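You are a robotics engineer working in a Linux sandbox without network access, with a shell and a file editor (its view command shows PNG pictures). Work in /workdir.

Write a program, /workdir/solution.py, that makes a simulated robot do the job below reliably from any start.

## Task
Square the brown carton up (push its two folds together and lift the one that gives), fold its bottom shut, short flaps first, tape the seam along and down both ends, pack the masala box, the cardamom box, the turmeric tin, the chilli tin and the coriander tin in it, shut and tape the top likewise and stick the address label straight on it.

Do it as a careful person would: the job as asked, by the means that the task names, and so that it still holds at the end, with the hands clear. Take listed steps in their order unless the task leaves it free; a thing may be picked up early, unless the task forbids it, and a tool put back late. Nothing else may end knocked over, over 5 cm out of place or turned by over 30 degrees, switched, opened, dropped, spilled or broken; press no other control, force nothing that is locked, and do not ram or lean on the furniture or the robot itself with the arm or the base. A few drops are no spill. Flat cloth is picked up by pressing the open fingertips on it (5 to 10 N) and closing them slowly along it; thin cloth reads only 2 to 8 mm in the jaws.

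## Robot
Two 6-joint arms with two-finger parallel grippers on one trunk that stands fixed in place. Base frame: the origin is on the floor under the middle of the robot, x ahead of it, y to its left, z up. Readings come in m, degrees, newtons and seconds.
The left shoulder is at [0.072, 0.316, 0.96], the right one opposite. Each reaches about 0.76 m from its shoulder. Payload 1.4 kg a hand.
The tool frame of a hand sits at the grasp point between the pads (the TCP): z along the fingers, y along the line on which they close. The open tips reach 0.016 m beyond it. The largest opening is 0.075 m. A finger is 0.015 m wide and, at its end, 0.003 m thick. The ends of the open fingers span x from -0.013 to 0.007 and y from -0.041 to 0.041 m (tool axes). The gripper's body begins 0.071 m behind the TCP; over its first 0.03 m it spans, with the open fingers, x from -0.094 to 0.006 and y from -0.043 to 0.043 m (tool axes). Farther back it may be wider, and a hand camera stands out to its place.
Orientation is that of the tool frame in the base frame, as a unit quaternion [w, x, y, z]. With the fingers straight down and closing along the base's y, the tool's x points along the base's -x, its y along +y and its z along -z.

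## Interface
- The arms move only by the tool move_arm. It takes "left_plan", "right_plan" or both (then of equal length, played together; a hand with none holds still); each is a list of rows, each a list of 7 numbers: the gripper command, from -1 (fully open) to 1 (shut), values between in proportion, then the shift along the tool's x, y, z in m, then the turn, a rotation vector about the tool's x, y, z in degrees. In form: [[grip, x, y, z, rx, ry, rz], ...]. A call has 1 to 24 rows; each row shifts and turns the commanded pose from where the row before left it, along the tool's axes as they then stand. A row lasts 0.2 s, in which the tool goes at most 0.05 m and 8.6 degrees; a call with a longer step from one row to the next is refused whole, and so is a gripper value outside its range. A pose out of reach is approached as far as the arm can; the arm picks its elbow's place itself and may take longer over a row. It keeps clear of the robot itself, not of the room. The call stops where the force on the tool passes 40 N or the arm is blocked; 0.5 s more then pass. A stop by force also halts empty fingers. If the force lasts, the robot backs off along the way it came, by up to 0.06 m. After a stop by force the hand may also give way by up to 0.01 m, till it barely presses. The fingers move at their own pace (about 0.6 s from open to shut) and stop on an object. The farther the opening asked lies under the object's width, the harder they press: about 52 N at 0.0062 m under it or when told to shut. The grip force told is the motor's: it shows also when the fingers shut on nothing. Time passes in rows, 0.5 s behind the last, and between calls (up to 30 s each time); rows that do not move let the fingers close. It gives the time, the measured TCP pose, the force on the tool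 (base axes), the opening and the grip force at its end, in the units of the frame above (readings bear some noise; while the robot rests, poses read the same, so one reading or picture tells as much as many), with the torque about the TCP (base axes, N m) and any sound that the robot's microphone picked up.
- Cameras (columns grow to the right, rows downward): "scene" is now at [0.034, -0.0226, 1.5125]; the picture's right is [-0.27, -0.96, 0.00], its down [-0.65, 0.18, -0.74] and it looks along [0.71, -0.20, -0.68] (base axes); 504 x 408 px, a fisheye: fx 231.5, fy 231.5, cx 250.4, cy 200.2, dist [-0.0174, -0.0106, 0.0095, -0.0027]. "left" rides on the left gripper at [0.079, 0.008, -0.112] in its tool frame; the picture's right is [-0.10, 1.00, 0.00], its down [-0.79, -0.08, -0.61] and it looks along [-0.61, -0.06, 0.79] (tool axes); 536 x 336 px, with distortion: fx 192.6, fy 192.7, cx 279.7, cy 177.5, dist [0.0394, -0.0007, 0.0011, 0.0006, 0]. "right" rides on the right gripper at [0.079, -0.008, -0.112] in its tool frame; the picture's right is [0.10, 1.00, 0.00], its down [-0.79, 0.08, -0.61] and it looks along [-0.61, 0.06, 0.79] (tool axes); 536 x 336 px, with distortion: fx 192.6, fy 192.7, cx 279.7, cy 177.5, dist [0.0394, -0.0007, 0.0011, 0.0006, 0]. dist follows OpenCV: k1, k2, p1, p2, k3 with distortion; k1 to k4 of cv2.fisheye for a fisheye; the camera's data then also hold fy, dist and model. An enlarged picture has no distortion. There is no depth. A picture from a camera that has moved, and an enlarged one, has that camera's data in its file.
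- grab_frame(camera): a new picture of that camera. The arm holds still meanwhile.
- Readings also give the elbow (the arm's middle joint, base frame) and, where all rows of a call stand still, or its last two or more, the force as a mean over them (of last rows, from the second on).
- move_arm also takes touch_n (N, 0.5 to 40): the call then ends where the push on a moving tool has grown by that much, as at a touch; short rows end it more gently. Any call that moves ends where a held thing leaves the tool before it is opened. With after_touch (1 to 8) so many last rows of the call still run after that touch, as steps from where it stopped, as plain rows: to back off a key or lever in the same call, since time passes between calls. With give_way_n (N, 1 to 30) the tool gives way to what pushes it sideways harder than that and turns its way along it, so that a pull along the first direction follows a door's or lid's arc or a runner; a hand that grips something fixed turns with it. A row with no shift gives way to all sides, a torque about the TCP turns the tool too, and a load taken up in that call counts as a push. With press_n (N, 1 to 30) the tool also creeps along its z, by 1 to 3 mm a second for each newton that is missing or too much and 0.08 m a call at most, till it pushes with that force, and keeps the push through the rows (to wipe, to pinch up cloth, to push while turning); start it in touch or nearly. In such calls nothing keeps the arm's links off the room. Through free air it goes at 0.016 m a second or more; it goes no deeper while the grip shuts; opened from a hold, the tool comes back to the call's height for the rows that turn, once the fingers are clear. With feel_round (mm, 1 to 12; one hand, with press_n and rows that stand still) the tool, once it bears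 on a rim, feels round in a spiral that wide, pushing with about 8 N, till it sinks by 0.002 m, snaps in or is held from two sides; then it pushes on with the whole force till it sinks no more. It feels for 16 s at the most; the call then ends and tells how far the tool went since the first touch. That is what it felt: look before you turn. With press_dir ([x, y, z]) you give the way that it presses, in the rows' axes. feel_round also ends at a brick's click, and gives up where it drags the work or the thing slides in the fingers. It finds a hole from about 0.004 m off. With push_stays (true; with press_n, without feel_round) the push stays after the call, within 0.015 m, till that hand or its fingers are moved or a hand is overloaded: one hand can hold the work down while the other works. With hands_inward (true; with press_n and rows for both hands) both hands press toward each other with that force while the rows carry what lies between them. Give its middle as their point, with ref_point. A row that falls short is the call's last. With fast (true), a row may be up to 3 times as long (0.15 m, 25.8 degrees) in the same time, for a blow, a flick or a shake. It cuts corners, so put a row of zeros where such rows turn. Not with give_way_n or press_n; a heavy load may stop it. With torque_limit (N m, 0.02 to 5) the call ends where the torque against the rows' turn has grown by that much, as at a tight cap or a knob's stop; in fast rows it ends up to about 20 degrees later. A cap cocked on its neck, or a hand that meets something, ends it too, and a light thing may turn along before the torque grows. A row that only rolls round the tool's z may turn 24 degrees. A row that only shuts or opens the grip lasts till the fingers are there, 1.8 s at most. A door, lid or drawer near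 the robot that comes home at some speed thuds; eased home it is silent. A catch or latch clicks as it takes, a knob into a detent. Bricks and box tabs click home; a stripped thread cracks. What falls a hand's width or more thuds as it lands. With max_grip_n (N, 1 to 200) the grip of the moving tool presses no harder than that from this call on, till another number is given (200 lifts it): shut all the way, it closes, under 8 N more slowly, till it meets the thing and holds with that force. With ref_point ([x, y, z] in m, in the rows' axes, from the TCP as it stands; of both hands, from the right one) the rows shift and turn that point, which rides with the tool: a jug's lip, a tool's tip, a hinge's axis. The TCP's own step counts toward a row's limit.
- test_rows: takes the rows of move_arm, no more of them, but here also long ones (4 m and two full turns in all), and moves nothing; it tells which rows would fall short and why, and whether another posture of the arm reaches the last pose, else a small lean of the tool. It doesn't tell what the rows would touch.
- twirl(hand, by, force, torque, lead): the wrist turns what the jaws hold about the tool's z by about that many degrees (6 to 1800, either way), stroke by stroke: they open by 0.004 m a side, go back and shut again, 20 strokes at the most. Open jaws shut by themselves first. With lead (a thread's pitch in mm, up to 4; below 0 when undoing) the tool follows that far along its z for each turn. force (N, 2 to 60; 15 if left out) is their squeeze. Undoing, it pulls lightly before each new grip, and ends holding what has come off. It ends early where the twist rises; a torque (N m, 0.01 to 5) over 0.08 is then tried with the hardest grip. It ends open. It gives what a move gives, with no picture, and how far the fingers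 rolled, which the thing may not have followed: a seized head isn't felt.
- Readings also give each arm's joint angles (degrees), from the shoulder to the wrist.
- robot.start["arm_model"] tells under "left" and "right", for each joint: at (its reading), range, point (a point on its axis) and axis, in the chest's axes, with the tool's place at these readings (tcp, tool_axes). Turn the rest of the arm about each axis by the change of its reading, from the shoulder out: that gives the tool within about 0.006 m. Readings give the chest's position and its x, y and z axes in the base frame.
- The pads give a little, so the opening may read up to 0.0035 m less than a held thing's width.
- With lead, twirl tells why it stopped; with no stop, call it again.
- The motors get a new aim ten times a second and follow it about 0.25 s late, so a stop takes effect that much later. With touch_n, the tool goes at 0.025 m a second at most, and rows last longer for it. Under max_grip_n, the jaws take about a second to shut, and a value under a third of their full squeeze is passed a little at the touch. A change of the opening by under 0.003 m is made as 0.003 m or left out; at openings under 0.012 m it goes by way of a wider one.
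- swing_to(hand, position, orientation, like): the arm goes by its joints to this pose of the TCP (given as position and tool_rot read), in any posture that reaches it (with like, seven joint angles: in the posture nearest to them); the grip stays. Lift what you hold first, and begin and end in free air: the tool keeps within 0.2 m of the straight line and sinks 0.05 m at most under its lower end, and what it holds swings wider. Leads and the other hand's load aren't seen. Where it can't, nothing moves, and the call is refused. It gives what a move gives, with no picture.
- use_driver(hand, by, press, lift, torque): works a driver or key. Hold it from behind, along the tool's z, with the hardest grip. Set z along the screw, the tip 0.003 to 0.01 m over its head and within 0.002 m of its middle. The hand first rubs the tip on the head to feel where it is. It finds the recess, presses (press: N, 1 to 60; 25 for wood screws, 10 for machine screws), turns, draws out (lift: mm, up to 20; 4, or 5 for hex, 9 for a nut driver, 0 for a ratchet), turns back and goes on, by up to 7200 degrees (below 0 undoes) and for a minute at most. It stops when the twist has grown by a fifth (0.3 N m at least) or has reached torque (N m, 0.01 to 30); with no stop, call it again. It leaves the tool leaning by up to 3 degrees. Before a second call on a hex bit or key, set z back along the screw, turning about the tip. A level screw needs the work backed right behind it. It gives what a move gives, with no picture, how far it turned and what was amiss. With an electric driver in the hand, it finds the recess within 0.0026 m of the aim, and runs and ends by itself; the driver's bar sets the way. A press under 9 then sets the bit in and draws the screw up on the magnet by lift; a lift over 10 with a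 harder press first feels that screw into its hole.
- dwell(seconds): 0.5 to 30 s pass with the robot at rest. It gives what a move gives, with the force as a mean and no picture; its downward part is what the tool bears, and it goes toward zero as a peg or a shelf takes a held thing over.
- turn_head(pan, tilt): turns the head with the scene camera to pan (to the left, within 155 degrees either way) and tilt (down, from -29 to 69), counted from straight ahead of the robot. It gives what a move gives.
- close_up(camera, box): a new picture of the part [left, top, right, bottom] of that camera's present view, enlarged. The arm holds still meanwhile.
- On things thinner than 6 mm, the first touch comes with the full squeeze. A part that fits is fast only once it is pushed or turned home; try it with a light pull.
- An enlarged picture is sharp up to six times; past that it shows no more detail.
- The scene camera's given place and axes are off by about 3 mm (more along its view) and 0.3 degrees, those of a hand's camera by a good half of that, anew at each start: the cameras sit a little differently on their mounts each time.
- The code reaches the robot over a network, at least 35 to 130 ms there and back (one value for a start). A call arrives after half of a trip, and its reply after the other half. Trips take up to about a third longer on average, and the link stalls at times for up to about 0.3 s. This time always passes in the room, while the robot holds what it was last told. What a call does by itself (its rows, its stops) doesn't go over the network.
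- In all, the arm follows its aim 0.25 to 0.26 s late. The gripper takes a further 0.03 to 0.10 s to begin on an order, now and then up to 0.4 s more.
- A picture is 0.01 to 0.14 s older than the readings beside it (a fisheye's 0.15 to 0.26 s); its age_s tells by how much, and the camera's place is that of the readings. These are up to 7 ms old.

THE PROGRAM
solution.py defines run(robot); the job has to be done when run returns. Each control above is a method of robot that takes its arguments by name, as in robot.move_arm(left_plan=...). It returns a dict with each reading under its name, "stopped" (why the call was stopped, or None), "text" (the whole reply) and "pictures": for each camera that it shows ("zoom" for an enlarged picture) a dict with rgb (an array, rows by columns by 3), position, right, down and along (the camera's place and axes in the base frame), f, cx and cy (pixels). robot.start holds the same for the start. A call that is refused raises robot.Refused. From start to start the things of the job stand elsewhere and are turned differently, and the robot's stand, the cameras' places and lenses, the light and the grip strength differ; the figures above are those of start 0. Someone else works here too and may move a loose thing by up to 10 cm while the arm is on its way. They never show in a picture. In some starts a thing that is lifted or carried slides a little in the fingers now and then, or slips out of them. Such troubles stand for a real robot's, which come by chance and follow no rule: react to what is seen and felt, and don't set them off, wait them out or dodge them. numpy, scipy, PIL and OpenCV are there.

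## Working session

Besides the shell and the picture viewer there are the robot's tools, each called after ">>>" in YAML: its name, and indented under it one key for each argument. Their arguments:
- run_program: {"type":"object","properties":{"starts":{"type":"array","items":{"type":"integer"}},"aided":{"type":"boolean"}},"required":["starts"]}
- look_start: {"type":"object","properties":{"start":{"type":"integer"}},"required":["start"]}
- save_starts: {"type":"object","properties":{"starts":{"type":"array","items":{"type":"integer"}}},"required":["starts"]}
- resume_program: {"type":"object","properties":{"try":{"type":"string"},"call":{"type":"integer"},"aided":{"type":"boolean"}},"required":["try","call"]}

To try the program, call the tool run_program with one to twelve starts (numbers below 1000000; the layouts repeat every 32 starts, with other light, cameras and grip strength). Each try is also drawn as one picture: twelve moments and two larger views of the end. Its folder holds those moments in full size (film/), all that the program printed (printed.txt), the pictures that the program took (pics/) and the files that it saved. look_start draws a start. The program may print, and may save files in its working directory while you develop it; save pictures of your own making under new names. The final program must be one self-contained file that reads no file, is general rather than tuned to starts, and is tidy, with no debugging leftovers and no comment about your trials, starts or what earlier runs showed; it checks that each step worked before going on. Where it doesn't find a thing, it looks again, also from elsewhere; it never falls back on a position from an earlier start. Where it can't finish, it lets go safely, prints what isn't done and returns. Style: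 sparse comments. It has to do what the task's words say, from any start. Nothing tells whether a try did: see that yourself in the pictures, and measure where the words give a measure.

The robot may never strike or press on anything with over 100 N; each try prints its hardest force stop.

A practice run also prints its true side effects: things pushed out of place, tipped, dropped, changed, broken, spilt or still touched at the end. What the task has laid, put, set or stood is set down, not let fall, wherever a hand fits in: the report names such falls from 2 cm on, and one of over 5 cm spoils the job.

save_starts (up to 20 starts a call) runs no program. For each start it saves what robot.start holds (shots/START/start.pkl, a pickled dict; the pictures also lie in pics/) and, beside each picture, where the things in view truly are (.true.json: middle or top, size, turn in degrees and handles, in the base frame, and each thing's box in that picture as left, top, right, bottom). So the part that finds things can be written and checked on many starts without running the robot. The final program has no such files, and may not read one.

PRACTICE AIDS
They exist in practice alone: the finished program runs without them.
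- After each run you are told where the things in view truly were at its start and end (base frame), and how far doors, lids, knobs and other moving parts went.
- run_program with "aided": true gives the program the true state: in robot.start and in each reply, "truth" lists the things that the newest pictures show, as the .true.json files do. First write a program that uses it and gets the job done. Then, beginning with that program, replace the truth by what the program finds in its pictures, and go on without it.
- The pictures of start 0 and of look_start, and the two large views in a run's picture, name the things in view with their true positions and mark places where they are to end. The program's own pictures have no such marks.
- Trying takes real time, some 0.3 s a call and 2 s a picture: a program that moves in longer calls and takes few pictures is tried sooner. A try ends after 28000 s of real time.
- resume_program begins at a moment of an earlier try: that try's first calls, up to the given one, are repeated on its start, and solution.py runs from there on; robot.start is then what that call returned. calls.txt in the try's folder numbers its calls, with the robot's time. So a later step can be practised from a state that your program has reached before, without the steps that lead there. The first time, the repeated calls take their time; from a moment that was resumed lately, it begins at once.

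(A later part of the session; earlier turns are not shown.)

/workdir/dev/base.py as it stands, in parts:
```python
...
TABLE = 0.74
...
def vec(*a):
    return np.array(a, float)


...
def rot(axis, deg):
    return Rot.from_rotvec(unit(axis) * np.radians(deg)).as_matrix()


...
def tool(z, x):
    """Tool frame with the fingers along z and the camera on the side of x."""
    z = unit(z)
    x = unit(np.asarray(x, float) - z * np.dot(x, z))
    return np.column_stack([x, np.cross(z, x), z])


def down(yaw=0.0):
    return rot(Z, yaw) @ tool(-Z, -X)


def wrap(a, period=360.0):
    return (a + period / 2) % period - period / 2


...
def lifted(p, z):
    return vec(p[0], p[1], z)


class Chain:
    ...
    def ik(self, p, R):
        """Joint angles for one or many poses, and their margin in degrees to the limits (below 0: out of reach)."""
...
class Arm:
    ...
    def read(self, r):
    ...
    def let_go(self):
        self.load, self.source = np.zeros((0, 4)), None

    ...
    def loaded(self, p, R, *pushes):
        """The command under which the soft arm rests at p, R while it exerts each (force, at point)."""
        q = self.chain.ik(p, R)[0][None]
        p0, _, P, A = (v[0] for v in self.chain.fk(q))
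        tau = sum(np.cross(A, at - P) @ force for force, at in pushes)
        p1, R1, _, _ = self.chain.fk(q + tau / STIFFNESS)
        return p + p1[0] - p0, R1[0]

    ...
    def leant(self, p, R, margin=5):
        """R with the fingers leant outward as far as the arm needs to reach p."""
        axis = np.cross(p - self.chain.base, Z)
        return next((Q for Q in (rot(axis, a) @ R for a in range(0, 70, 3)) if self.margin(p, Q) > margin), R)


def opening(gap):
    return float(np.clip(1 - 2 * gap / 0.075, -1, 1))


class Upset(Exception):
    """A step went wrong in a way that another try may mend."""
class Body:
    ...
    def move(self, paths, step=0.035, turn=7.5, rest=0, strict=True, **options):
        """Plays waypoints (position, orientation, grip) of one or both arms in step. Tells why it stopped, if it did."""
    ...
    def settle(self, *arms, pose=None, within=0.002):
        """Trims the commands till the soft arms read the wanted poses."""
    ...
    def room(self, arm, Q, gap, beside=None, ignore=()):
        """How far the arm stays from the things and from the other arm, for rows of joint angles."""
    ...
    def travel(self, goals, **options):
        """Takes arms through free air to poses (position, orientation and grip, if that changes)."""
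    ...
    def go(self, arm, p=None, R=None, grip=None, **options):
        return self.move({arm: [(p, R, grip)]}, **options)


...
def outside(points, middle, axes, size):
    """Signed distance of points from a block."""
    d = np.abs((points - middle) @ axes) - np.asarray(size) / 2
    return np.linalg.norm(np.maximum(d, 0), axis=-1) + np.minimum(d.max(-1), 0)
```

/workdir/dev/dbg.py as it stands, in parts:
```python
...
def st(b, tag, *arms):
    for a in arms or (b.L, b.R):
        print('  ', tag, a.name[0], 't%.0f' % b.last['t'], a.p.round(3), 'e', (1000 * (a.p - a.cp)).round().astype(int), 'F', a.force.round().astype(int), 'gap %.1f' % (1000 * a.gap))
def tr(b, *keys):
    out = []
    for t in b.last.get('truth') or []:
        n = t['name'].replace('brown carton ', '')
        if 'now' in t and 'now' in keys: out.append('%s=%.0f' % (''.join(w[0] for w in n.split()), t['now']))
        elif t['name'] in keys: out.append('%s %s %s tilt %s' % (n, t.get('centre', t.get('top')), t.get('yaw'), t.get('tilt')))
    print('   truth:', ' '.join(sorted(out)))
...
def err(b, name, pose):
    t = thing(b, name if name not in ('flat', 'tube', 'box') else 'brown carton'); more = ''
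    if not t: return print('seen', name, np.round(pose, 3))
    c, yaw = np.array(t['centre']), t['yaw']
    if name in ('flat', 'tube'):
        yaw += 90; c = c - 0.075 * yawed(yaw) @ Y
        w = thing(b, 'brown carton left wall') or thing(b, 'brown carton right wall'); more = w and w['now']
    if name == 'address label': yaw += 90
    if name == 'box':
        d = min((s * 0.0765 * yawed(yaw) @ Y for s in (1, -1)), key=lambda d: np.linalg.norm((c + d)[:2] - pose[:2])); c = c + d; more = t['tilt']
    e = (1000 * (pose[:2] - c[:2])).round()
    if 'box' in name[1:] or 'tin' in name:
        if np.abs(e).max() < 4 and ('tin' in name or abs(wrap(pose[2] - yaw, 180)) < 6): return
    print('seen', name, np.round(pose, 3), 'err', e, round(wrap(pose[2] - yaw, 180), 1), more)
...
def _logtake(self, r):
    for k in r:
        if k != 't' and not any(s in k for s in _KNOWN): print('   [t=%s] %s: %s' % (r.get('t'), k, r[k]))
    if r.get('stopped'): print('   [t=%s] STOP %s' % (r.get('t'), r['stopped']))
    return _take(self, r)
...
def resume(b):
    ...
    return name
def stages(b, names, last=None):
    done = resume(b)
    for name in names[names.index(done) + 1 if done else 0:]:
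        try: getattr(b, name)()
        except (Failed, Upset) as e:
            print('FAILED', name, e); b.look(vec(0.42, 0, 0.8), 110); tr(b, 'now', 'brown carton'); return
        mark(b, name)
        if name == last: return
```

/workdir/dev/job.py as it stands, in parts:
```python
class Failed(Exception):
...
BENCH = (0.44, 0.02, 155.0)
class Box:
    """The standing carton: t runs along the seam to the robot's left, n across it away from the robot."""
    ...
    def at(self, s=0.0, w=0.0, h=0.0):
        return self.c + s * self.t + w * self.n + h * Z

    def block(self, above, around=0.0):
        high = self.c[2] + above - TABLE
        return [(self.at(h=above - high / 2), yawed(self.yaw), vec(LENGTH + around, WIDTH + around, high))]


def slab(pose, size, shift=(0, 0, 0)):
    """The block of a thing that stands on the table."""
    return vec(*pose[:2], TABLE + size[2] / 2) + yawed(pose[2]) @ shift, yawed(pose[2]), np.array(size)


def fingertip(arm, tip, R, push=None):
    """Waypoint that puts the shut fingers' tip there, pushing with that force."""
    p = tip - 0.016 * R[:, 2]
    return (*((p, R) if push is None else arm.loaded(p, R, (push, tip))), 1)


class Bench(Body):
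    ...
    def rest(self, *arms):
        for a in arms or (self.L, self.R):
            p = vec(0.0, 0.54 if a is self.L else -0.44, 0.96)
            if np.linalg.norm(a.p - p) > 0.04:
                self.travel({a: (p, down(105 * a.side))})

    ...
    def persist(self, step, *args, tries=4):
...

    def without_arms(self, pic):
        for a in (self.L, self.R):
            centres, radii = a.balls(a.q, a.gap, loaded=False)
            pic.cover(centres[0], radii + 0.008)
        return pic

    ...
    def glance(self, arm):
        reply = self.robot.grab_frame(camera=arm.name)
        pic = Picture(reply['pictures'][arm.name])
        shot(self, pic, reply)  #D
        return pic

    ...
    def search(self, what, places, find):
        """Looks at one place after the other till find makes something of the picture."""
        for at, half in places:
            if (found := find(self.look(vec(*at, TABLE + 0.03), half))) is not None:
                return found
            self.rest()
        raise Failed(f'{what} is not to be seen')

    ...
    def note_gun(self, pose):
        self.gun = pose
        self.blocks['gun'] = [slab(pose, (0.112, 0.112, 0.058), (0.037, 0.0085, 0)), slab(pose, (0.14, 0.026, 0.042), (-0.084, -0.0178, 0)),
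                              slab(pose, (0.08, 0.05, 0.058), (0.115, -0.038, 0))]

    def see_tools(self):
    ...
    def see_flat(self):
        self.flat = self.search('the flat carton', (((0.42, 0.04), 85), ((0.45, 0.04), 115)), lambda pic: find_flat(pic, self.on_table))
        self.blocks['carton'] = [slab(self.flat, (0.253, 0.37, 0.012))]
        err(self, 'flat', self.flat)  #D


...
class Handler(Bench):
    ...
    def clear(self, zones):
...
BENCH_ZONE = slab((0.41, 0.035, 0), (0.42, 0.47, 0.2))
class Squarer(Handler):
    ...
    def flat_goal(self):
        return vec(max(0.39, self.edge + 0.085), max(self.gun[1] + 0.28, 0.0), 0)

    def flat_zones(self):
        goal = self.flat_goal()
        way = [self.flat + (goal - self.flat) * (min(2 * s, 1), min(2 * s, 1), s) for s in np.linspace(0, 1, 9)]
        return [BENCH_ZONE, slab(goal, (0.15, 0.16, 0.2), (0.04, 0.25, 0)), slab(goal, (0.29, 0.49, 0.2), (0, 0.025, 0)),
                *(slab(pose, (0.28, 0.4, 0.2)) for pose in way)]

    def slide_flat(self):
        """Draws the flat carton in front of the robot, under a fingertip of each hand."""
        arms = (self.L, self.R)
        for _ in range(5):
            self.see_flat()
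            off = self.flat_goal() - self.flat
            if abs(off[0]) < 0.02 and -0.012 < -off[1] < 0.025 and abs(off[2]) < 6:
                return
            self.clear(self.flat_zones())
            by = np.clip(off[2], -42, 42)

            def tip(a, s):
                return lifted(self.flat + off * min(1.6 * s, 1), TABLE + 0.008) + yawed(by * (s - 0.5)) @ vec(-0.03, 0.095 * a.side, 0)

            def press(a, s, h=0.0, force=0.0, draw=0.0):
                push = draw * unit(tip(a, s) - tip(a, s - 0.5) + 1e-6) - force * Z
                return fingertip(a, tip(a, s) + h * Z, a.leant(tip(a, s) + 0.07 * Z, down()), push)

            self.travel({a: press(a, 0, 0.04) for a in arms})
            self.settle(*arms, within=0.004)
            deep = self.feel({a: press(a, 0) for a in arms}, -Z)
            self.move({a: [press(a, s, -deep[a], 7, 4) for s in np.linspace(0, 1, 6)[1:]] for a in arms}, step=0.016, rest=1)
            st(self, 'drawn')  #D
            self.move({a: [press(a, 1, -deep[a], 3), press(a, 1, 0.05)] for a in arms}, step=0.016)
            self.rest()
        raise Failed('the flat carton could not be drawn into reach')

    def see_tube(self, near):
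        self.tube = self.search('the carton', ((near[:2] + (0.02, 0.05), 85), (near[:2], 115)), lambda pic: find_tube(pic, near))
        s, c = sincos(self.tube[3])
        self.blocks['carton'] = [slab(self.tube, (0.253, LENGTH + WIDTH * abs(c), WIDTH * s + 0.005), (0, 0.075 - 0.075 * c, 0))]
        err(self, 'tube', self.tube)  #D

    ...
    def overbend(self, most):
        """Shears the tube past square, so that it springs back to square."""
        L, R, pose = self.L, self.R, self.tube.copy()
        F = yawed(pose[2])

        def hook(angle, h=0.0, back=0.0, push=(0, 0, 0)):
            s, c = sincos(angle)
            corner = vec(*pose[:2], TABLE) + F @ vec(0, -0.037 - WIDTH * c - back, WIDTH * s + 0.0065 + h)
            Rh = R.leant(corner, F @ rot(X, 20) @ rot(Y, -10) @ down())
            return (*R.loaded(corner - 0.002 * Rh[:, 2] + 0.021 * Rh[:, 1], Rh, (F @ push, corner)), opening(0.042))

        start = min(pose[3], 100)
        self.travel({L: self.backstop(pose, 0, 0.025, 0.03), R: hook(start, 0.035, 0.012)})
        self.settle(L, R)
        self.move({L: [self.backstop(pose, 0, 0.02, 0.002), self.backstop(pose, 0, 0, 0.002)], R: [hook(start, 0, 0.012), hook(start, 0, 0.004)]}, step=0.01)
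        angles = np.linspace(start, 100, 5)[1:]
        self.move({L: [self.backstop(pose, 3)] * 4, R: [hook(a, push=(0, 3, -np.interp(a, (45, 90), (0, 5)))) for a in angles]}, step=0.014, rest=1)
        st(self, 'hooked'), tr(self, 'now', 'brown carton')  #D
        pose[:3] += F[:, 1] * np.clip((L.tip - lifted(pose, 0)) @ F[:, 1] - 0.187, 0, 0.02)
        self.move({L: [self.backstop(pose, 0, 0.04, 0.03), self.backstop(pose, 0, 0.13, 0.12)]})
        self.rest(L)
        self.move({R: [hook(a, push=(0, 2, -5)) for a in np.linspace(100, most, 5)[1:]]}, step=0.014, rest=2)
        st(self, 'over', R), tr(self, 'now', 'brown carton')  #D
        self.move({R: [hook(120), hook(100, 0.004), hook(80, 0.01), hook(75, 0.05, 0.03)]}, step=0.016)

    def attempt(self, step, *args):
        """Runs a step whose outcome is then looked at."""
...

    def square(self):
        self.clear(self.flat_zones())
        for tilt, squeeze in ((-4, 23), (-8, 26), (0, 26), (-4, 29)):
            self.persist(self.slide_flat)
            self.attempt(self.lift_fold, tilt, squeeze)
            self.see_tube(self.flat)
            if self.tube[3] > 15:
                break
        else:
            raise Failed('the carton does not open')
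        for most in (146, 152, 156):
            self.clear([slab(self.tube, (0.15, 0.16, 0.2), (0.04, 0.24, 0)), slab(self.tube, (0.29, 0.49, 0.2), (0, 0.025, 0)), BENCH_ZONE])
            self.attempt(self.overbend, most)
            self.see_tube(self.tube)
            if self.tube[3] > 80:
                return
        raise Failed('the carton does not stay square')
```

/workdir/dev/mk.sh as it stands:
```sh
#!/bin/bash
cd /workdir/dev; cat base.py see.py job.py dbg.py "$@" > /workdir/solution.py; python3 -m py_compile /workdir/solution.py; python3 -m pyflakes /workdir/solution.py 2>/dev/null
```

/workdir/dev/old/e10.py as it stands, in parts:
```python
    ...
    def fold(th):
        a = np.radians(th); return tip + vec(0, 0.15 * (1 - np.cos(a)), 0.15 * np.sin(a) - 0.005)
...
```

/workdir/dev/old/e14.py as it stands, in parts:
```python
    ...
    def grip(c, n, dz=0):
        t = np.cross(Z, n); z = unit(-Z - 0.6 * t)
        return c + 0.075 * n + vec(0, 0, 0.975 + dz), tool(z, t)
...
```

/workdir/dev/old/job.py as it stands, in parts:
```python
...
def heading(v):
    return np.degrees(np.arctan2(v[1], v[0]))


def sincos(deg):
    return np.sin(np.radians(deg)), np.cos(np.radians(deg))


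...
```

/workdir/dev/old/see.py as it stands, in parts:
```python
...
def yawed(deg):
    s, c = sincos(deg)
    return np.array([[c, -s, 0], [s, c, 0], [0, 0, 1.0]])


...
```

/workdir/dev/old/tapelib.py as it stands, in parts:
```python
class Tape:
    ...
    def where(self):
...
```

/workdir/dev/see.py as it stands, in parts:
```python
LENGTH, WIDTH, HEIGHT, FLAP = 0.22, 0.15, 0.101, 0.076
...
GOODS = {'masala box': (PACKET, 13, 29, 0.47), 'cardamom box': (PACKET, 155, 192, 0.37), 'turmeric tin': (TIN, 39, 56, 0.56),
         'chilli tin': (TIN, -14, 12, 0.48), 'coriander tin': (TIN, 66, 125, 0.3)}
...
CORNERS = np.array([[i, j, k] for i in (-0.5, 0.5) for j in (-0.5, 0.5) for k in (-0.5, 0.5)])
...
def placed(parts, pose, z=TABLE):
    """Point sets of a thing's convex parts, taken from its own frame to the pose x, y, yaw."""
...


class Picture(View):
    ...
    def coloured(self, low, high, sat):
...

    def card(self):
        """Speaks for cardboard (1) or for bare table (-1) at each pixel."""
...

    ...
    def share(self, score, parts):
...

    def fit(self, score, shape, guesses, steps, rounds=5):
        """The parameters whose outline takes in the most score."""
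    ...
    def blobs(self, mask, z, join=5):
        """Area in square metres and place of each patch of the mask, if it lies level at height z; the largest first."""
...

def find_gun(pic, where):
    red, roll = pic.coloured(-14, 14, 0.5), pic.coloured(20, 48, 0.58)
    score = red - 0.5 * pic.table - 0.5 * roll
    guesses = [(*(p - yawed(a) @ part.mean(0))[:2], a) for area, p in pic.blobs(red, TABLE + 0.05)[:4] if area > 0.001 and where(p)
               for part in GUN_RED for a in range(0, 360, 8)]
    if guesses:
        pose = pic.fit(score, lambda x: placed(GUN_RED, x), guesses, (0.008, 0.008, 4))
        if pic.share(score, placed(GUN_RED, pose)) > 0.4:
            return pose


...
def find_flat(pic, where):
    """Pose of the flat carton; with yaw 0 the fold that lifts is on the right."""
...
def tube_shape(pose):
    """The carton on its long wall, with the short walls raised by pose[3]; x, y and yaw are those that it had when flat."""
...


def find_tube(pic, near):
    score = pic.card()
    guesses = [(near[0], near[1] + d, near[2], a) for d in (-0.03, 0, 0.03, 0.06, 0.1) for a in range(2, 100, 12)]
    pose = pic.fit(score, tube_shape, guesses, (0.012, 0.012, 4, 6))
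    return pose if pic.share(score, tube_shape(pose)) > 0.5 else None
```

```bash
cd /workdir/dev; python3 - <<'E'
s=open('see.py').read()
a=s.index("def find_tube")
s=s[:a]+'''def carton_places(pic, score, z, near):
    return [p for area, p in pic.blobs(score * pic.free > 0.5, z)[:2] if area > 0.01 and np.linalg.norm(p[:2] - near[:2]) < 0.3]


def find_tube(pic, near):
    score = pic.card() - 1.5 * pic.coloured(0, 60, 0.62)
    places = [near, *(p + d * Y for p in carton_places(pic, score, TABLE + 0.05, near) for d in (-0.06, -0.03, 0))]
    guesses = [(*p[:2], near[2] + turn, a) for p in places for turn in (-10, 0, 10) for a in range(2, 100, 14)]
    pose = pic.fit(score, lambda x: tube_shape((*x[:3], min(x[3], 100))), guesses, (0.012, 0.012, 4, 6))
    return pose if pic.share(score, tube_shape(pose)) > 0.5 else None


def box_shape(pose, rim):
    """The standing carton; pose[3:] tells how far its flaps lean in: the short ones, then the long ones, each left one first."""
    half = vec(LENGTH / 2 + 0.002, WIDTH / 2 + 0.002, 0)
    parts = [CORNERS * (2 * half + (rim - TABLE) * Z) + (rim - TABLE) / 2 * Z]
    for angle, out in zip(pose[3:], (X, -X, -Y, Y)):
        s, c = sincos(min(angle, 90))
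        parts.append(np.array([half * (out + k * np.cross(Z, out)) + (rim - TABLE) * Z + r * (c * Z - s * out) for k in (-0.98, 0.98) for r in (0, FLAP)]))
    return placed(parts, pose)


def find_box(pic, near, rim, flaps):
    score = pic.card() - 1.5 * pic.coloured(-20, 18, 0.5)
    places = [near, *carton_places(pic, score, (rim + TABLE) / 2 + 0.02, near)]
    guesses = [(*p[:2], near[2] + turn, *flaps) for p in places for turn in range(-45, 46, 15)]
    pose = pic.fit(score, lambda x: box_shape(x, rim), guesses, (0.012, 0.012, 5, *(12 * (a < 90) for a in flaps)))
    return pose if pic.share(score, box_shape(pose, rim)) > 0.5 else None
'''
open('see.py','w').write(s)

s=open('job.py').read()
s=s.replace('''        self.flat = self.search('the flat carton', (((0.42, 0.04), 85), ((0.45, 0.04), 115)), lambda pic: find_flat(pic, self.on_table))
''','''        self.flat = self.search('the flat carton', (((0.42, 0.04), 85), ((0.45, 0.04), 115)), lambda pic: find_flat(pic, self.on_table))
        self.tube = vec(*self.flat, 2)
''')
s=s.replace('''        return vec(max(0.39, self.edge + 0.085), max(self.gun[1] + 0.28, 0.0), 0)
''','''        """Where the right hand has room at the fold."""
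        x = max(0.385, self.edge + 0.08)
        for y in np.arange(0, 0.16, 0.01):
            q, _ = self.R.chain.ik(vec(x + 0.01, y - 0.21, TABLE + 0.018), rot(X, -4) @ down())
            if self.room(self.R, q, 0, ignore=('table', 'carton', *GOODS))[0] > 0.016:
                break
        return vec(x, y, 0)
''')
s=s.replace("if abs(off[0]) < 0.02 and -0.012 < -off[1] < 0.025 and abs(off[2]) < 6:","if -0.025 < off[0] < 0.015 and -0.025 < off[1] < 0.008 and abs(off[2]) < 6:")
s=s.replace("press(a, s, -deep[a], 7, 4)","press(a, s, -deep[a], 7, 3.5)")
a=s.index("            Rh = R.leant(corner"); b=s.index("        start = min(pose[3], 100)")
s=s[:a]+'''            Rh = R.leant(corner + vec(0, 0.02, 0.02), F @ rot(X, 20) @ rot(Y, -10) @ down(), 3)
            ahead, up = Rh[:, 1] @ F[:, 1], Rh[2, 1]
            upper = corner + 0.042 * (ahead + up * min(c / s, up / ahead)) * F[:, 1]
            return (*R.loaded(upper - Rh @ vec(0, 0.021, 0.016), Rh, (F @ push, corner)), opening(0.042))

'''+s[b:]
s=s.replace("hook(a, push=(0, 3, -np.interp(a, (45, 90), (0, 5))))","hook(a, push=(0, 3, -np.interp(a, (50, 90), (0, 10))))")
s=s.replace("self.move({R: [hook(a, push=(0, 2, -5)) for a in np.linspace(100, most, 5)[1:]]}, step=0.014, rest=2)","self.move({R: [hook(a, push=(0, 1, -10)) for a in np.linspace(100, most, 5)[1:]]}, step=0.012, rest=8)")
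s=s.replace("        start = min(pose[3], 100)\n","        start = np.clip(pose[3], 18, 90)\n")
a=s.index("    def square(self)")
s=s[:a]+'''    def square(self):
        lifts, bends = [(-4, 23), (-8, 26), (0, 26), (-4, 29), (-4, 26)], [136, 141, 145, 145]
        while lifts and bends:
            if self.tube[3] < 15 or self.tube[3] < 45 and np.linalg.norm((self.tube[:3] - self.flat_goal()) * (1, 1, 0.003)) > 0.06:
                self.persist(self.slide_flat)
                self.clear(self.flat_zones())
                self.attempt(self.lift_fold, *lifts.pop(0))
            else:
                self.clear([slab(self.tube, (0.15, 0.16, 0.2), (0.04, 0.24, 0)), slab(self.tube, (0.29, 0.49, 0.2), (0, 0.025, 0)), BENCH_ZONE])
                self.attempt(self.overbend, bends.pop(0))
            self.see_tube(self.tube)
            if self.tube[3] > 78:
                return
        raise Failed('the carton does not stay square')


ROLLER = vec(0.1425, -0.0505, 0)
CARRY_GRIP = (vec(-0.085, -0.0178, 0.026), down())
TAPE_GRIP = (vec(-0.047, -0.0178, 0.027), rot(Y, -15) @ tool(-Z, X))
GUN_BALLS = np.array([(x, -0.0178, 0.029, 0.017) for x in np.linspace(-0.14, -0.03, 6)]
                     + [(0.037 + 0.04 * np.cos(a), 0.0085 + 0.04 * np.sin(a), z, 0.015) for a in np.linspace(0, 6, 12) for z in (0.014, 0.044)]
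                     + [(x, y, z, 0.012) for x, y in ((0.1425, -0.0505), (0.12, -0.04), (0.1, -0.03)) for z in (0.011, 0.047)])


def gun_hold(pose, grip, h=0.0):
    return vec(*pose[:2], TABLE + h) + yawed(pose[2]) @ grip[0], yawed(pose[2]) @ grip[1]


class Gunner(Squarer):
    """Handles the tape gun with the right hand."""

    def parking(self):
        """A place for the gun, clear of the carton, at which the hand can take it either way round."""
        poses = np.array([(x, y, a) for x in np.arange(0.3, 0.5, 0.015) for y in np.arange(-0.3, -0.12, 0.015) for a in range(-75, -24, 5)])
        holds = [[np.array(v) for v in zip(*(gun_hold(k, grip, h) for k in poses))] for grip in (CARRY_GRIP, TAPE_GRIP) for h in (0, 0.065)]
        margin = np.min([self.R.margin(*hold) for hold in holds], axis=0)
        balls = np.array([placed([GUN_BALLS[:, :3]], k)[0] for k in poses])
        apart = [np.min([(outside(balls, *k) - GUN_BALLS[:, 3]).min(1) for k in blocks], axis=0) for blocks in
                 (self.blocks['feeder'] + self.blocks['card'], Box(*BENCH, TABLE + HEIGHT).block(0) + self.blocks['carton'])]
        inboard = balls[:, 6:, 0].min(1) - self.edge
        worth = np.min([margin / 6, apart[0] / 0.016, apart[1] / 0.035, inboard / 0.012], axis=0)
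        print('parking', poses[worth.argmax()], worth.max().round(2))  #D
        if worth.max() < 0.3:
            raise Failed('there is no room for the tape gun')
        return poses[worth.argmax()]

    def take_gun(self, grip):
        R = self.R
        self.rest(R)
        self.see_tools()
        p, Rg = gun_hold(self.gun, grip)
        if min(R.margin(p, Rg), R.margin(p + 0.06 * Z, Rg)) < 0:
            raise Failed('the tape gun is out of reach')
        self.travel({R: (p + 0.06 * Z, Rg, -1)})
        self.settle(R)
        pic = self.without_arms(self.glance(R), 0.002)
        seen = find_gun(pic, lambda q: True, [self.gun])
        off = None if seen is None else Rg.T @ (gun_hold(seen, grip)[0] - p)
        print('gun hover', seen is not None and ((1000 * off).round(), round(wrap(seen[2] - self.gun[2]), 1)))  #D
        if off is None or np.linalg.norm(off) > 0.022 or abs(wrap(seen[2] - self.gun[2])) > 12:
            raise Upset('the tape gun has been moved')
        p = p + 0.7 * off[1] * Rg[:, 1]
        self.go(R, p, step=0.012)
        self.go(R, grip=1, max_grip_n=200)
        st(self, 'gun', R)  #D
        if not 0.015 < R.gap < 0.04:
            raise Upset('the tape gun was missed')
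        del self.blocks['gun']
        R.load, R.source = np.c_[(GUN_BALLS[:, :3] - grip[0]) @ grip[1], GUN_BALLS[:, 3]], (p, Rg)
        self.go(R, p + 0.06 * Z, step=0.02)

    def lay_gun(self, pose, grip):
        R = self.R
        p, Rg = gun_hold(pose, grip)
        self.travel({R: (p + 0.055 * Z, Rg)})
        self.settle(R, within=0.003)
        self.go(R, p - 0.001 * Z, step=0.01, rest=1)
        st(self, 'laid', R)  #D
        R.let_go()
        self.go(R, grip=-1)
        self.note_gun(pose)
        self.go(R, p + 0.07 * Z, step=0.025)

    def move_gun(self, pose):
        self.take_gun(CARRY_GRIP)
        self.lay_gun(pose, CARRY_GRIP)

    def park_gun(self):
        self.park = self.parking()
        self.persist(self.move_gun, self.park)


UPSIDE_RIM, RIM = TABLE + HEIGHT + FLAP, TABLE + HEIGHT


def flap_hold(yaw, pitch):
    """The right hand on a flap that leads off toward yaw, pitched down."""
    F = yawed(yaw) @ rot(Y, pitch)
    z = F @ yawed(35) @ X
    return tool(z, np.cross(z, F[:, 2]))


class Folder(Gunner):
    """Stands the carton up, folds its flaps and turns it over."""

    def see_box(self, rim, flaps, near=None):
        near = vec(*self.box.c[:2], self.box.yaw) if near is None else np.array(near)
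        pose = self.search('the carton', ((near[:2] + (0.03, 0), 75), (near[:2], 115)), lambda pic: find_box(pic, near, rim, flaps))
        self.box, self.flaps = Box(*pose[:3], rim), pose[3:]
        self.blocks['carton'] = self.box.block(FLAP * sincos(min(abs(self.flaps)))[1], 0.01 - 2 * FLAP * min(sincos(min(self.flaps))[0], 0))
        err(self, 'box', pose), tr(self, 'now')  #D

    def swing_up(self, edge, yaw, end, end_yaw, lying=True):
        """Takes an upper flap by its edge and stands the carton on its other end, with that edge at end."""
        R = self.R
        first = 22 if lying else 88
        g, e = edge + 0.014 * (yawed(yaw) @ X if lying else -Z), end - 0.014 * Z
        Rg = flap_hold(yaw, first)
        self.travel({R: (g - 0.05 * Rg[:, 2] + 0.012 * lying * Z, Rg, opening(0.05))})
        self.settle(R, within=0.003)
        self.go(R, g, step=0.012)
        self.go(R, grip=1, max_grip_n=200)
        st(self, 'flap', R)  #D
        if not 0.0008 < R.gap < 0.008:
            raise Upset('the flap was missed')
        top = max(g[2] + 0.09, e[2] + 0.06)
        steps = ((0.05, g[2] + 0.05, 30), (0.3, top, 45), (0.75, top, 65), (1, e[2] + 0.04, 88)) if lying else [(s, e[2] + 0.025, 88) for s in (0, 0.5, 1)]
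        self.move({R: [(lifted(g + (e - g) * s, z), flap_hold(yaw + (end_yaw - yaw) * s, pitch)) for s, z, pitch in steps]}, step=0.016, turn=5)
        self.go(R, e - 0.002 * Z, step=0.008)
        st(self, 'set', R), tr(self, 'brown carton')  #D
        self.go(R, grip=opening(0.04))
        self.blocks['carton'] = Box(*BENCH, end[2]).block(0, 0.01)
        self.go(R, R.cp - 0.05 * R.cR[:, 2])

    def stand_tube(self):
        self.rest()
        self.see_tube(self.tube)
        s, c = sincos(self.tube[3])
        edge = vec(*self.tube[:2], TABLE + 0.002) + yawed(self.tube[2]) @ vec(-HEIGHT / 2 - FLAP, 0.085 - WIDTH * c, WIDTH * s)
        goal = Box(*BENCH, UPSIDE_RIM)
        self.swing_up(edge, self.tube[2], goal.at(-0.01, -WIDTH / 2, FLAP), heading(-goal.n))
        self.rest()
        self.see_box(UPSIDE_RIM, (0, 0, 0, 0), BENCH)

    def flap_pose(self, arm, short, angle, face=1, force=0.0):
        """The shut fingertips on the flap of that arm's side, from outside (face 1) or from inside."""
        t, n = self.box.t, self.box.n
        inward = -arm.side * (t if short else n)
        hinge = self.box.c - inward * (LENGTH if short else WIDTH) / 2
        if short and arm.side > 0:
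            R = tool(-Z + np.interp(angle, (30, 120), (0.7, 0.45)) * inward, t)
        elif short:
            R, hinge = tool(-Z + np.interp(angle, (-30, 0, 120), (0.95, 0.75, 0.45)) * n, -n), hinge - 0.015 * n
        elif arm.side > 0:
            R, hinge = tool(-Z + 0.8 * inward - 0.7 * t, t), hinge - np.interp(angle, (0, 45), (0, 0.035)) * t
        else:
            R = tool(-Z + 0.6 * inward - 0.1 * t, t)
        s, c = sincos(angle)
        along, normal = s * inward + c * Z, face * (s * Z - c * inward)
        tip = hinge + 0.056 * along + 0.006 * normal
        if face * angle < 0:
            tip = hinge + FLAP * along - 0.02 * Z - 0.006 * face * inward
        return fingertip(arm, tip, arm.leant(tip - 0.016 * R[:, 2], R, 2), -force * normal)

    def bar_pose(self, h):
        """The slanted back of the right fingers level over both short flaps."""
        R = rot(self.box.t, -5) @ tool(-Z - 0.79 * self.box.t, -self.box.t)
        return self.box.at(-0.058, -0.027, h) - R @ vec(-0.005, 0, 0.016), R, 1

    def reach_flaps(self, arms, short, angle, face=1):
        goal = {a: self.flap_pose(a, short, angle, face) for a in arms}
        over = {a: lifted(p, self.box.c[2] + 0.11) for a, (p, R, _) in goal.items()}
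        self.travel({a: (over[a], a.leant(over[a], goal[a][1]), 1) for a in arms})
        self.settle(*arms, within=0.004)
        self.move({a: [goal[a]] for a in arms}, step=0.02)

    def sweep(self, arms, short, start, end, face=1, force=0.0):
        angles = np.linspace(start, end, 2 + int(abs(end - start) / 15))[1:]
        self.move({a: [self.flap_pose(a, short, k, face, force) for k in angles] for a in arms}, step=0.016, rest=int(force > 0))

    def rise(self, *arms):
        self.move({a: [(p := lifted(a.cp, self.box.c[2] + 0.11), a.leant(p, a.cR))] for a in arms})

    def shut_flaps(self):
        L, R, box = self.L, self.R, self.box
        start = min(min(self.flaps) - 15, -15)
        self.reach_flaps((L, R), True, start)
        self.sweep((L, R), True, start, 125, force=2)
        tr(self, 'now', 'brown carton')  #D
        self.sweep((L, R), True, 125, 50)
        self.rise(L, R)
        tr(self, 'now', 'brown carton')  #D
        self.reach_flaps((L,), False, start)
        self.travel({R: self.bar_pose(0.1)})
        self.move({R: [self.bar_pose(0.05)]})
        self.settle(R)
        self.move({R: [self.bar_pose(-0.004)]}, step=0.012, rest=1)
        tr(self, 'now', 'brown carton')  #D
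        self.sweep((L,), False, start, 54, force=3)
        st(self, 'long'), tr(self, 'now', 'brown carton')  #D
        self.move({R: [self.bar_pose(0.055)]}, step=0.025)
        self.move({R: [self.bar_pose(0.085), self.bar_pose(0.12)], L: [self.flap_pose(L, False, a, 1, 3) for a in (62, 80)]}, step=0.02)
        tr(self, 'now', 'brown carton')  #D
        self.blocks['carton'] = box.block(0.07, 0.01)
        self.reach_flaps((R,), False, start)
        self.sweep((R,), False, start, 80, force=3)
        self.sweep((L, R), False, 80, 93, force=3)
        st(self, 'shut'), tr(self, 'now', 'brown carton')  #D
        self.sweep((L, R), False, 93, 35)
        self.rise(L, R)
        self.blocks['carton'] = box.block(0.055, 0.01)
        self.rest()
        self.see_box(box.c[2], (90, 90, 50, 50))
'''
s=s.replace("def without_arms(self, pic):","def without_arms(self, pic, spare=0.008):").replace("radii + 0.008)","radii + spare)")
open('job.py','w').write(s)
s=open('see.py').read()
s=s.replace("def find_gun(pic, where):","def find_gun(pic, where, guesses=None):").replace('''    guesses = [(*(p - yawed(a) @ part.mean(0))[:2], a) for area, p in pic.blobs(red, TABLE + 0.05)[:4] if area > 0.001 and where(p)
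               for part''','''    guesses = guesses or [(*(p - yawed(a) @ part.mean(0))[:2], a) for area, p in pic.blobs(red, TABLE + 0.05)[:4] if area > 0.001 and where(p)
                          for part''')
open('see.py','w').write(s)
s=open('dbg.py').read()
s=s.replace("""    if 'box' in name[1:] or 'tin' in name:
        if np.abs(e).max() < 4 and ('tin' in name or abs(wrap(pose[2] - yaw, 180)) < 6): return""","""    if name not in ('box', 'tube', 'flat'):
        if np.abs(e).max() < 5.5 and ('tin' in name or abs(wrap(pose[2] - yaw, 180)) < 6): return""").replace("if not t: return print('seen', name, np.round(pose, 3))","if not t: return print('seen', name, np.round(pose, 3)) if 'gun' not in name else None")
s=s.replace("print('   [t=%s] STOP %s' % (r.get('t'), r['stopped']))","print('   [t=%s] STOP %s' % (r.get('t'), r['stopped'].split(';')[0].split('(the read')[0]))")
s=s.replace('''def stages(b, names, last=None):
    done = resume(b)''','''import builtins
LOG = open('log.txt', 'w')
def print(*a, **k):
    builtins.print(*a, file=LOG, flush=True)
def stages(b, names, last=None):
    done = resume(b)''').replace("print('FAILED', name, e);","builtins.print('FAILED', name, e); print('FAILED', name, e);")
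open('dbg.py','w').write(s)
E
cat > e1.py <<'E'
def run(robot):
    stages(Folder(robot), ['survey', 'square', 'park_gun', 'stand_tube', 'shut_flaps'])
E
./mk.sh e1.py; cat > ../lg <<'E'
#!/bin/bash
# usage: lg RUN [pattern of the stage to start from]
for d in /workdir/runs/$1_*; do echo "#### $d"; if [ -n "$2" ]; then sed -n "/$2/,\$p" $d/log.txt; else cat $d/log.txt; fi | sed 's/np.float64//g; s/brown carton /bc /g; s/=-0/=0/g; s/   */ /g' | cut -c1-200; done
E
chmod +x ../lg
```

```text
(no output)
```

>>> run_program:
  starts: [53,41,34]
  aided: true

```text
start 53: the program ran to its end; ended at 352 s after 166 calls; force stops 0; side effects: none; picture: runs/067_start53/film.png
truly, at the start (base frame, m): brown carton middle [0.375, 0.081, 0.742], turned -13.0 degrees; masala box middle [0.499, 0.587, 0.758], turned 155.0 degrees; brown carton inside top [0.365, 0.037, 0.818], turned -13.0 degrees; cardamom box middle [0.339, 0.391, 0.758], turned 91.0 degrees; turmeric tin middle [0.5, 0.338, 0.76], turned -35.0 degrees; chilli tin middle [0.597, 0.399, 0.76], turned -106.0 degrees; coriander tin middle [0.247, 0.606, 0.76], turned -8.0 degrees; address label middle [0.324, -0.373, 0.815], turned -89.0 degrees; label feeder middle [0.35, -0.372, 0.777], turned -89.0 degrees; red tape gun middle [0.388, -0.181, 0.769], turned 2.0 degrees; brown carton left top flap middle [0.36, 0.172, 0.748], turned to 0.0 degrees (shut 90.0, open 0.0); brown carton front top flap middle [0.395, 0.167, 0.742], turned to 0.0 degrees (shut 90.0, open 0.0); brown carton left wall middle [0.34, 0.089, 0.748], turned to 2.0 degrees (shut 90.0, open 0.0); brown carton front bottom flap middle [0.355, -0.006, 0.742], turned to 0.0 degrees (shut 90.0, open 0.0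); brown carton left bottom flap middle [0.321, 0.006, 0.748], turned to 0.0 degrees (shut 90.0, open 0.0); brown carton back bottom flap middle [0.501, -0.039, 0.751], turned to 0.0 degrees (shut 90.0, open 0.0)
truly, at the end (base frame, m): brown carton middle [0.378, 0.267, 0.742], turned -86.0 degrees; masala box middle [0.499, 0.587, 0.758], turned 155.0 degrees; cardamom box middle [0.278, 0.485, 0.758], turned 45.0 degrees; turmeric tin middle [0.406, 0.522, 0.76], turned -7.0 degrees; chilli tin middle [0.597, 0.399, 0.76], turned -106.0 degrees; coriander tin middle [0.247, 0.606, 0.76], turned -8.0 degrees; address label middle [0.324, -0.373, 0.815], turned -89.0 degrees; brown carton left bottom flap middle [0.289, 0.333, 0.808], turned to 0.0 degrees (shut 90.0, open 0.0); label feeder middle [0.35, -0.372, 0.777], turned -89.0 degrees; brown carton left wall middle [0.374, 0.339, 0.808], turned to 57.8 degrees (shut 90.0, open 0.0)
truly, parts that move: brown carton left top flap turns from 90 (shut) to 0 (open) degrees: 0 at the start, 0 to 0.4 on the way, 0.3 at the end; brown carton front top flap turns from 90 (shut) to 0 (open) degrees: 0 at the start, 0 to 0.2 on the way, 0.2 at the end; brown carton left wall turns from 90 (shut) to 0 (open) degrees: 2 at the start, 2 to 108.5 on the way, 57.8 at the end; brown carton front bottom flap turns from 90 (shut) to 0 (open) degrees: 0 at the start, 0 to 0.3 on the way, 0.2 at the end; brown carton left bottom flap turns from 90 (shut) to 0 (open) degrees: 0 at the start, 0 to 0 on the way, 0 at the end; brown carton back bottom flap turns from 90 (shut) to 0 (open) degrees: 0 at the start, 0 to 0.6 on the way, 0.4 at the end; brown carton right bottom flap turns from 90 (shut) to 0 (open) degrees: -0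 at the start, -0.1 to -0 on the way, -0 at the end; brown carton back top flap turns from 90 (shut) to 0 (open) degrees: 0 at the start, 0 to 0 on the way, 0 at the end
FAILED square the carton does not stay square

start 41: the program ran to its end; ended at 233 s after 113 calls; force stops 0; side effects: spice carton back bottom is still touched; picture: runs/067_start41/film.png
truly, at the start (base frame, m): brown carton middle [0.349, 0.067, 0.742], turned -60.0 degrees; masala box middle [0.557, 0.134, 0.758], turned -92.0 degrees; brown carton inside top [0.31, 0.045, 0.818], turned -60.0 degrees; cardamom box middle [0.511, 0.26, 0.758], turned 78.0 degrees; turmeric tin middle [0.226, 0.338, 0.76], turned 32.0 degrees; chilli tin middle [0.391, 0.3, 0.76], turned 45.0 degrees; coriander tin middle [0.252, 0.466, 0.76], turned -110.0 degrees; address label middle [0.325, -0.476, 0.815], turned -81.0 degrees; brown carton front bottom flap middle [0.272, 0.023, 0.742], turned to 0.0 degrees (shut 90.0, open 0.0); brown carton left bottom flap middle [0.258, 0.056, 0.748], turned to 0.0 degrees (shut 90.0, open 0.0); brown carton back bottom flap middle [0.345, -0.107, 0.751], turned to 0.0 degrees (shut 90.0, open 0.0); brown carton left wall middle [0.332, 0.098, 0.748], turned to 2.0 degrees (shut 90.0, open 0.0); brown carton back wall middle [0.423, -0.063, 0.751], turned to 178.0 degrees (shut 90.0, open 0.0); brown carton left top flap middle [0.405, 0.14, 0.748], turned to 0.0 degrees (shut 90.0, open 0.0); brown carton front top flap middle [0.426, 0.111, 0.742], turned to 0.0 degrees (shut 90.0, open 0.0); brown carton back top flap middle [0.5, -0.019, 0.751], turned to 0.0 degrees (shut 90.0, open 0.0)
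truly, at the end (base frame, m): brown carton middle [0.397, 0.084, 0.866], turned -174.0 degrees; masala box middle [0.458, 0.519, 0.758], turned -152.0 degrees; brown carton inside top [0.402, 0.036, 0.94], turned -174.0 degrees; cardamom box middle [0.5, 0.417, 0.758], turned 14.0 degrees; turmeric tin middle [0.226, 0.338, 0.76], turned 32.0 degrees; chilli tin middle [0.387, 0.401, 0.76], turned 62.0 degrees; coriander tin middle [0.252, 0.466, 0.76], turned -110.0 degrees; address label middle [0.325, -0.476, 0.815], turned -81.0 degrees; brown carton back bottom flap middle [0.37, -0.014, 1.013], turned to -2.7 degrees (shut 90.0, open 0.0); brown carton back wall middle [0.374, -0.052, 0.933], turned to 104.1 degrees (shut 90.0, open 0.0); brown carton right bottom flap middle [0.27, 0.043, 0.974], turned to -0.1 degrees (shut 90.0, open 0.0); brown carton left bottom flap middle [0.493, 0.065, 0.976], turned to 0.0 degrees (shut 90.0, open 0.0); brown carton front bottom flap middle [0.393, 0.124, 0.945], turned to 0.6 degrees (shut 90.0, open 0.0); brown carton right wall middle [0.274, 0.005, 0.898], turned to 75.9 degrees (shut 90.0, open 0.0); brown carton left wall middle [0.497, 0.027, 0.9], turned to 75.9 degrees (shut 90.0, open 0.0); brown carton back top flap middle [0.379, -0.092, 0.853], turned to 0.0 degrees (shut 90.0, open 0.0)
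truly, parts that move: brown carton front bottom flap turns from 90 (shut) to 0 (open) degrees: 0 at the start, 0 to 0.6 on the way, 0.6 at the end; brown carton left bottom flap turns from 90 (shut) to 0 (open) degrees: 0 at the start, 0 to 0 on the way, 0 at the end; brown carton back bottom flap turns from 90 (shut) to 0 (open) degrees: 0 at the start, -15.1 to 0.5 on the way, -2.7 at the end; brown carton left wall turns from 90 (shut) to 0 (open) degrees: 2 at the start, 2 to 135 on the way, 75.9 at the end; brown carton back wall turns from 90 (shut) to 0 (open) degrees: 178 at the start, 45 to 178 on the way, 104.1 at the end; brown carton left top flap turns from 90 (shut) to 0 (open) degrees: 0 at the start, 0 to 0 on the way, 0 at the end; brown carton front top flap turns from 90 (shut) to 0 (open) degrees: 0 at the start, 0 to 0 on the way, 0 at the end; brown carton back top flap turns from 90 (shut) to 0 (open) degrees: 0 at the start, 0 to 0 on the way, 0 at the end
FAILED stand_tube right hand out of reach, approached as far as the arm can

start 34: the program ran to its end; ended at 271 s after 146 calls; force stops 0; side effects: none; picture: runs/067_start34/film.png
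truly, at the start (base frame, m): masala box middle [0.378, 0.426, 0.758], turned -6.0 degrees; brown carton inside top [0.456, 0.168, 0.818], turned -120.0 degrees; cardamom box middle [0.659, 0.379, 0.758], turned -106.0 degrees; turmeric tin middle [0.619, 0.585, 0.76], turned 94.0 degrees; chilli tin middle [0.512, 0.554, 0.76], turned -97.0 degrees; coriander tin middle [0.548, 0.383, 0.76], turned 50.0 degrees; address label middle [0.397, -0.371, 0.815], turned -89.0 degrees; label feeder middle [0.423, -0.37, 0.777], turned -89.0 degrees; red tape gun middle [0.488, -0.181, 0.769], turned 2.0 degrees; brown carton right top flap middle [0.477, -0.057, 0.744], turned to -0.0 degrees (shut 90.0, open 0.0); brown carton right wall middle [0.403, -0.016, 0.744], turned to 2.0 degrees (shut 90.0, open 0.0); brown carton back top flap middle [0.498, -0.029, 0.751], turned to 0.0 degrees (shut 90.0, open 0.0); brown carton right bottom flap middle [0.33, 0.027, 0.744], turned to -0.0 degrees (shut 90.0, open 0.0); brown carton back wall middle [0.421, 0.015, 0.751], turned to 178.0 degrees (shut 90.0, open 0.0)
truly, at the end (base frame, m): masala box middle [0.325, 0.583, 0.758], turned 45.0 degrees; cardamom box middle [0.659, 0.379, 0.758], turned -106.0 degrees; turmeric tin middle [0.619, 0.585, 0.76], turned 94.0 degrees; chilli tin middle [0.443, 0.581, 0.76], turned -90.0 degrees; coriander tin middle [0.324, 0.688, 0.76], turned 171.0 degrees; address label middle [0.397, -0.371, 0.815], turned -89.0 degrees; brown carton left bottom flap middle [0.306, 0.412, 0.806], turned to 0.3 degrees (shut 90.0, open 0.0); brown carton back bottom flap middle [0.271, 0.261, 0.868], turned to 0.0 degrees (shut 90.0, open 0.0); brown carton front bottom flap middle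 [0.288, 0.346, 0.742], turned to 0.1 degrees (shut 90.0, open 0.0); brown carton left wall middle [0.39, 0.394, 0.806], turned to 54.7 degrees (shut 90.0, open 0.0)
truly, parts that move: brown carton right top flap turns from 90 (shut) to 0 (open) degrees: -0 at the start, -0 to -0 on the way, -0 at the end; brown carton right wall turns from 90 (shut) to 0 (open) degrees: 2 at the start, 2 to 106.7 on the way, 54.7 at the end; brown carton back top flap turns from 90 (shut) to 0 (open) degrees: 0 at the start, 0 to 0 on the way, 0 at the end; brown carton right bottom flap turns from 90 (shut) to 0 (open) degrees: -0 at the start, -0 to -0 on the way, -0 at the end; brown carton back wall turns from 90 (shut) to 0 (open) degrees: 178 at the start, 73.3 to 178 on the way, 125.3 at the end; brown carton left bottom flap turns from 90 (shut) to 0 (open) degrees: 0 at the start, 0 to 0.4 on the way, 0.3 at the end; brown carton front bottom flap turns from 90 (shut) to 0 (open) degrees: 0 at the start, 0 to 0.1 on the way, 0.1 at the end; brown carton left wall turns from 90 (shut) to 0 (open) degrees: 2 at the start, 2 to 106.7 on the way, 54.7 at the end
FAILED square the carton does not stay square
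```

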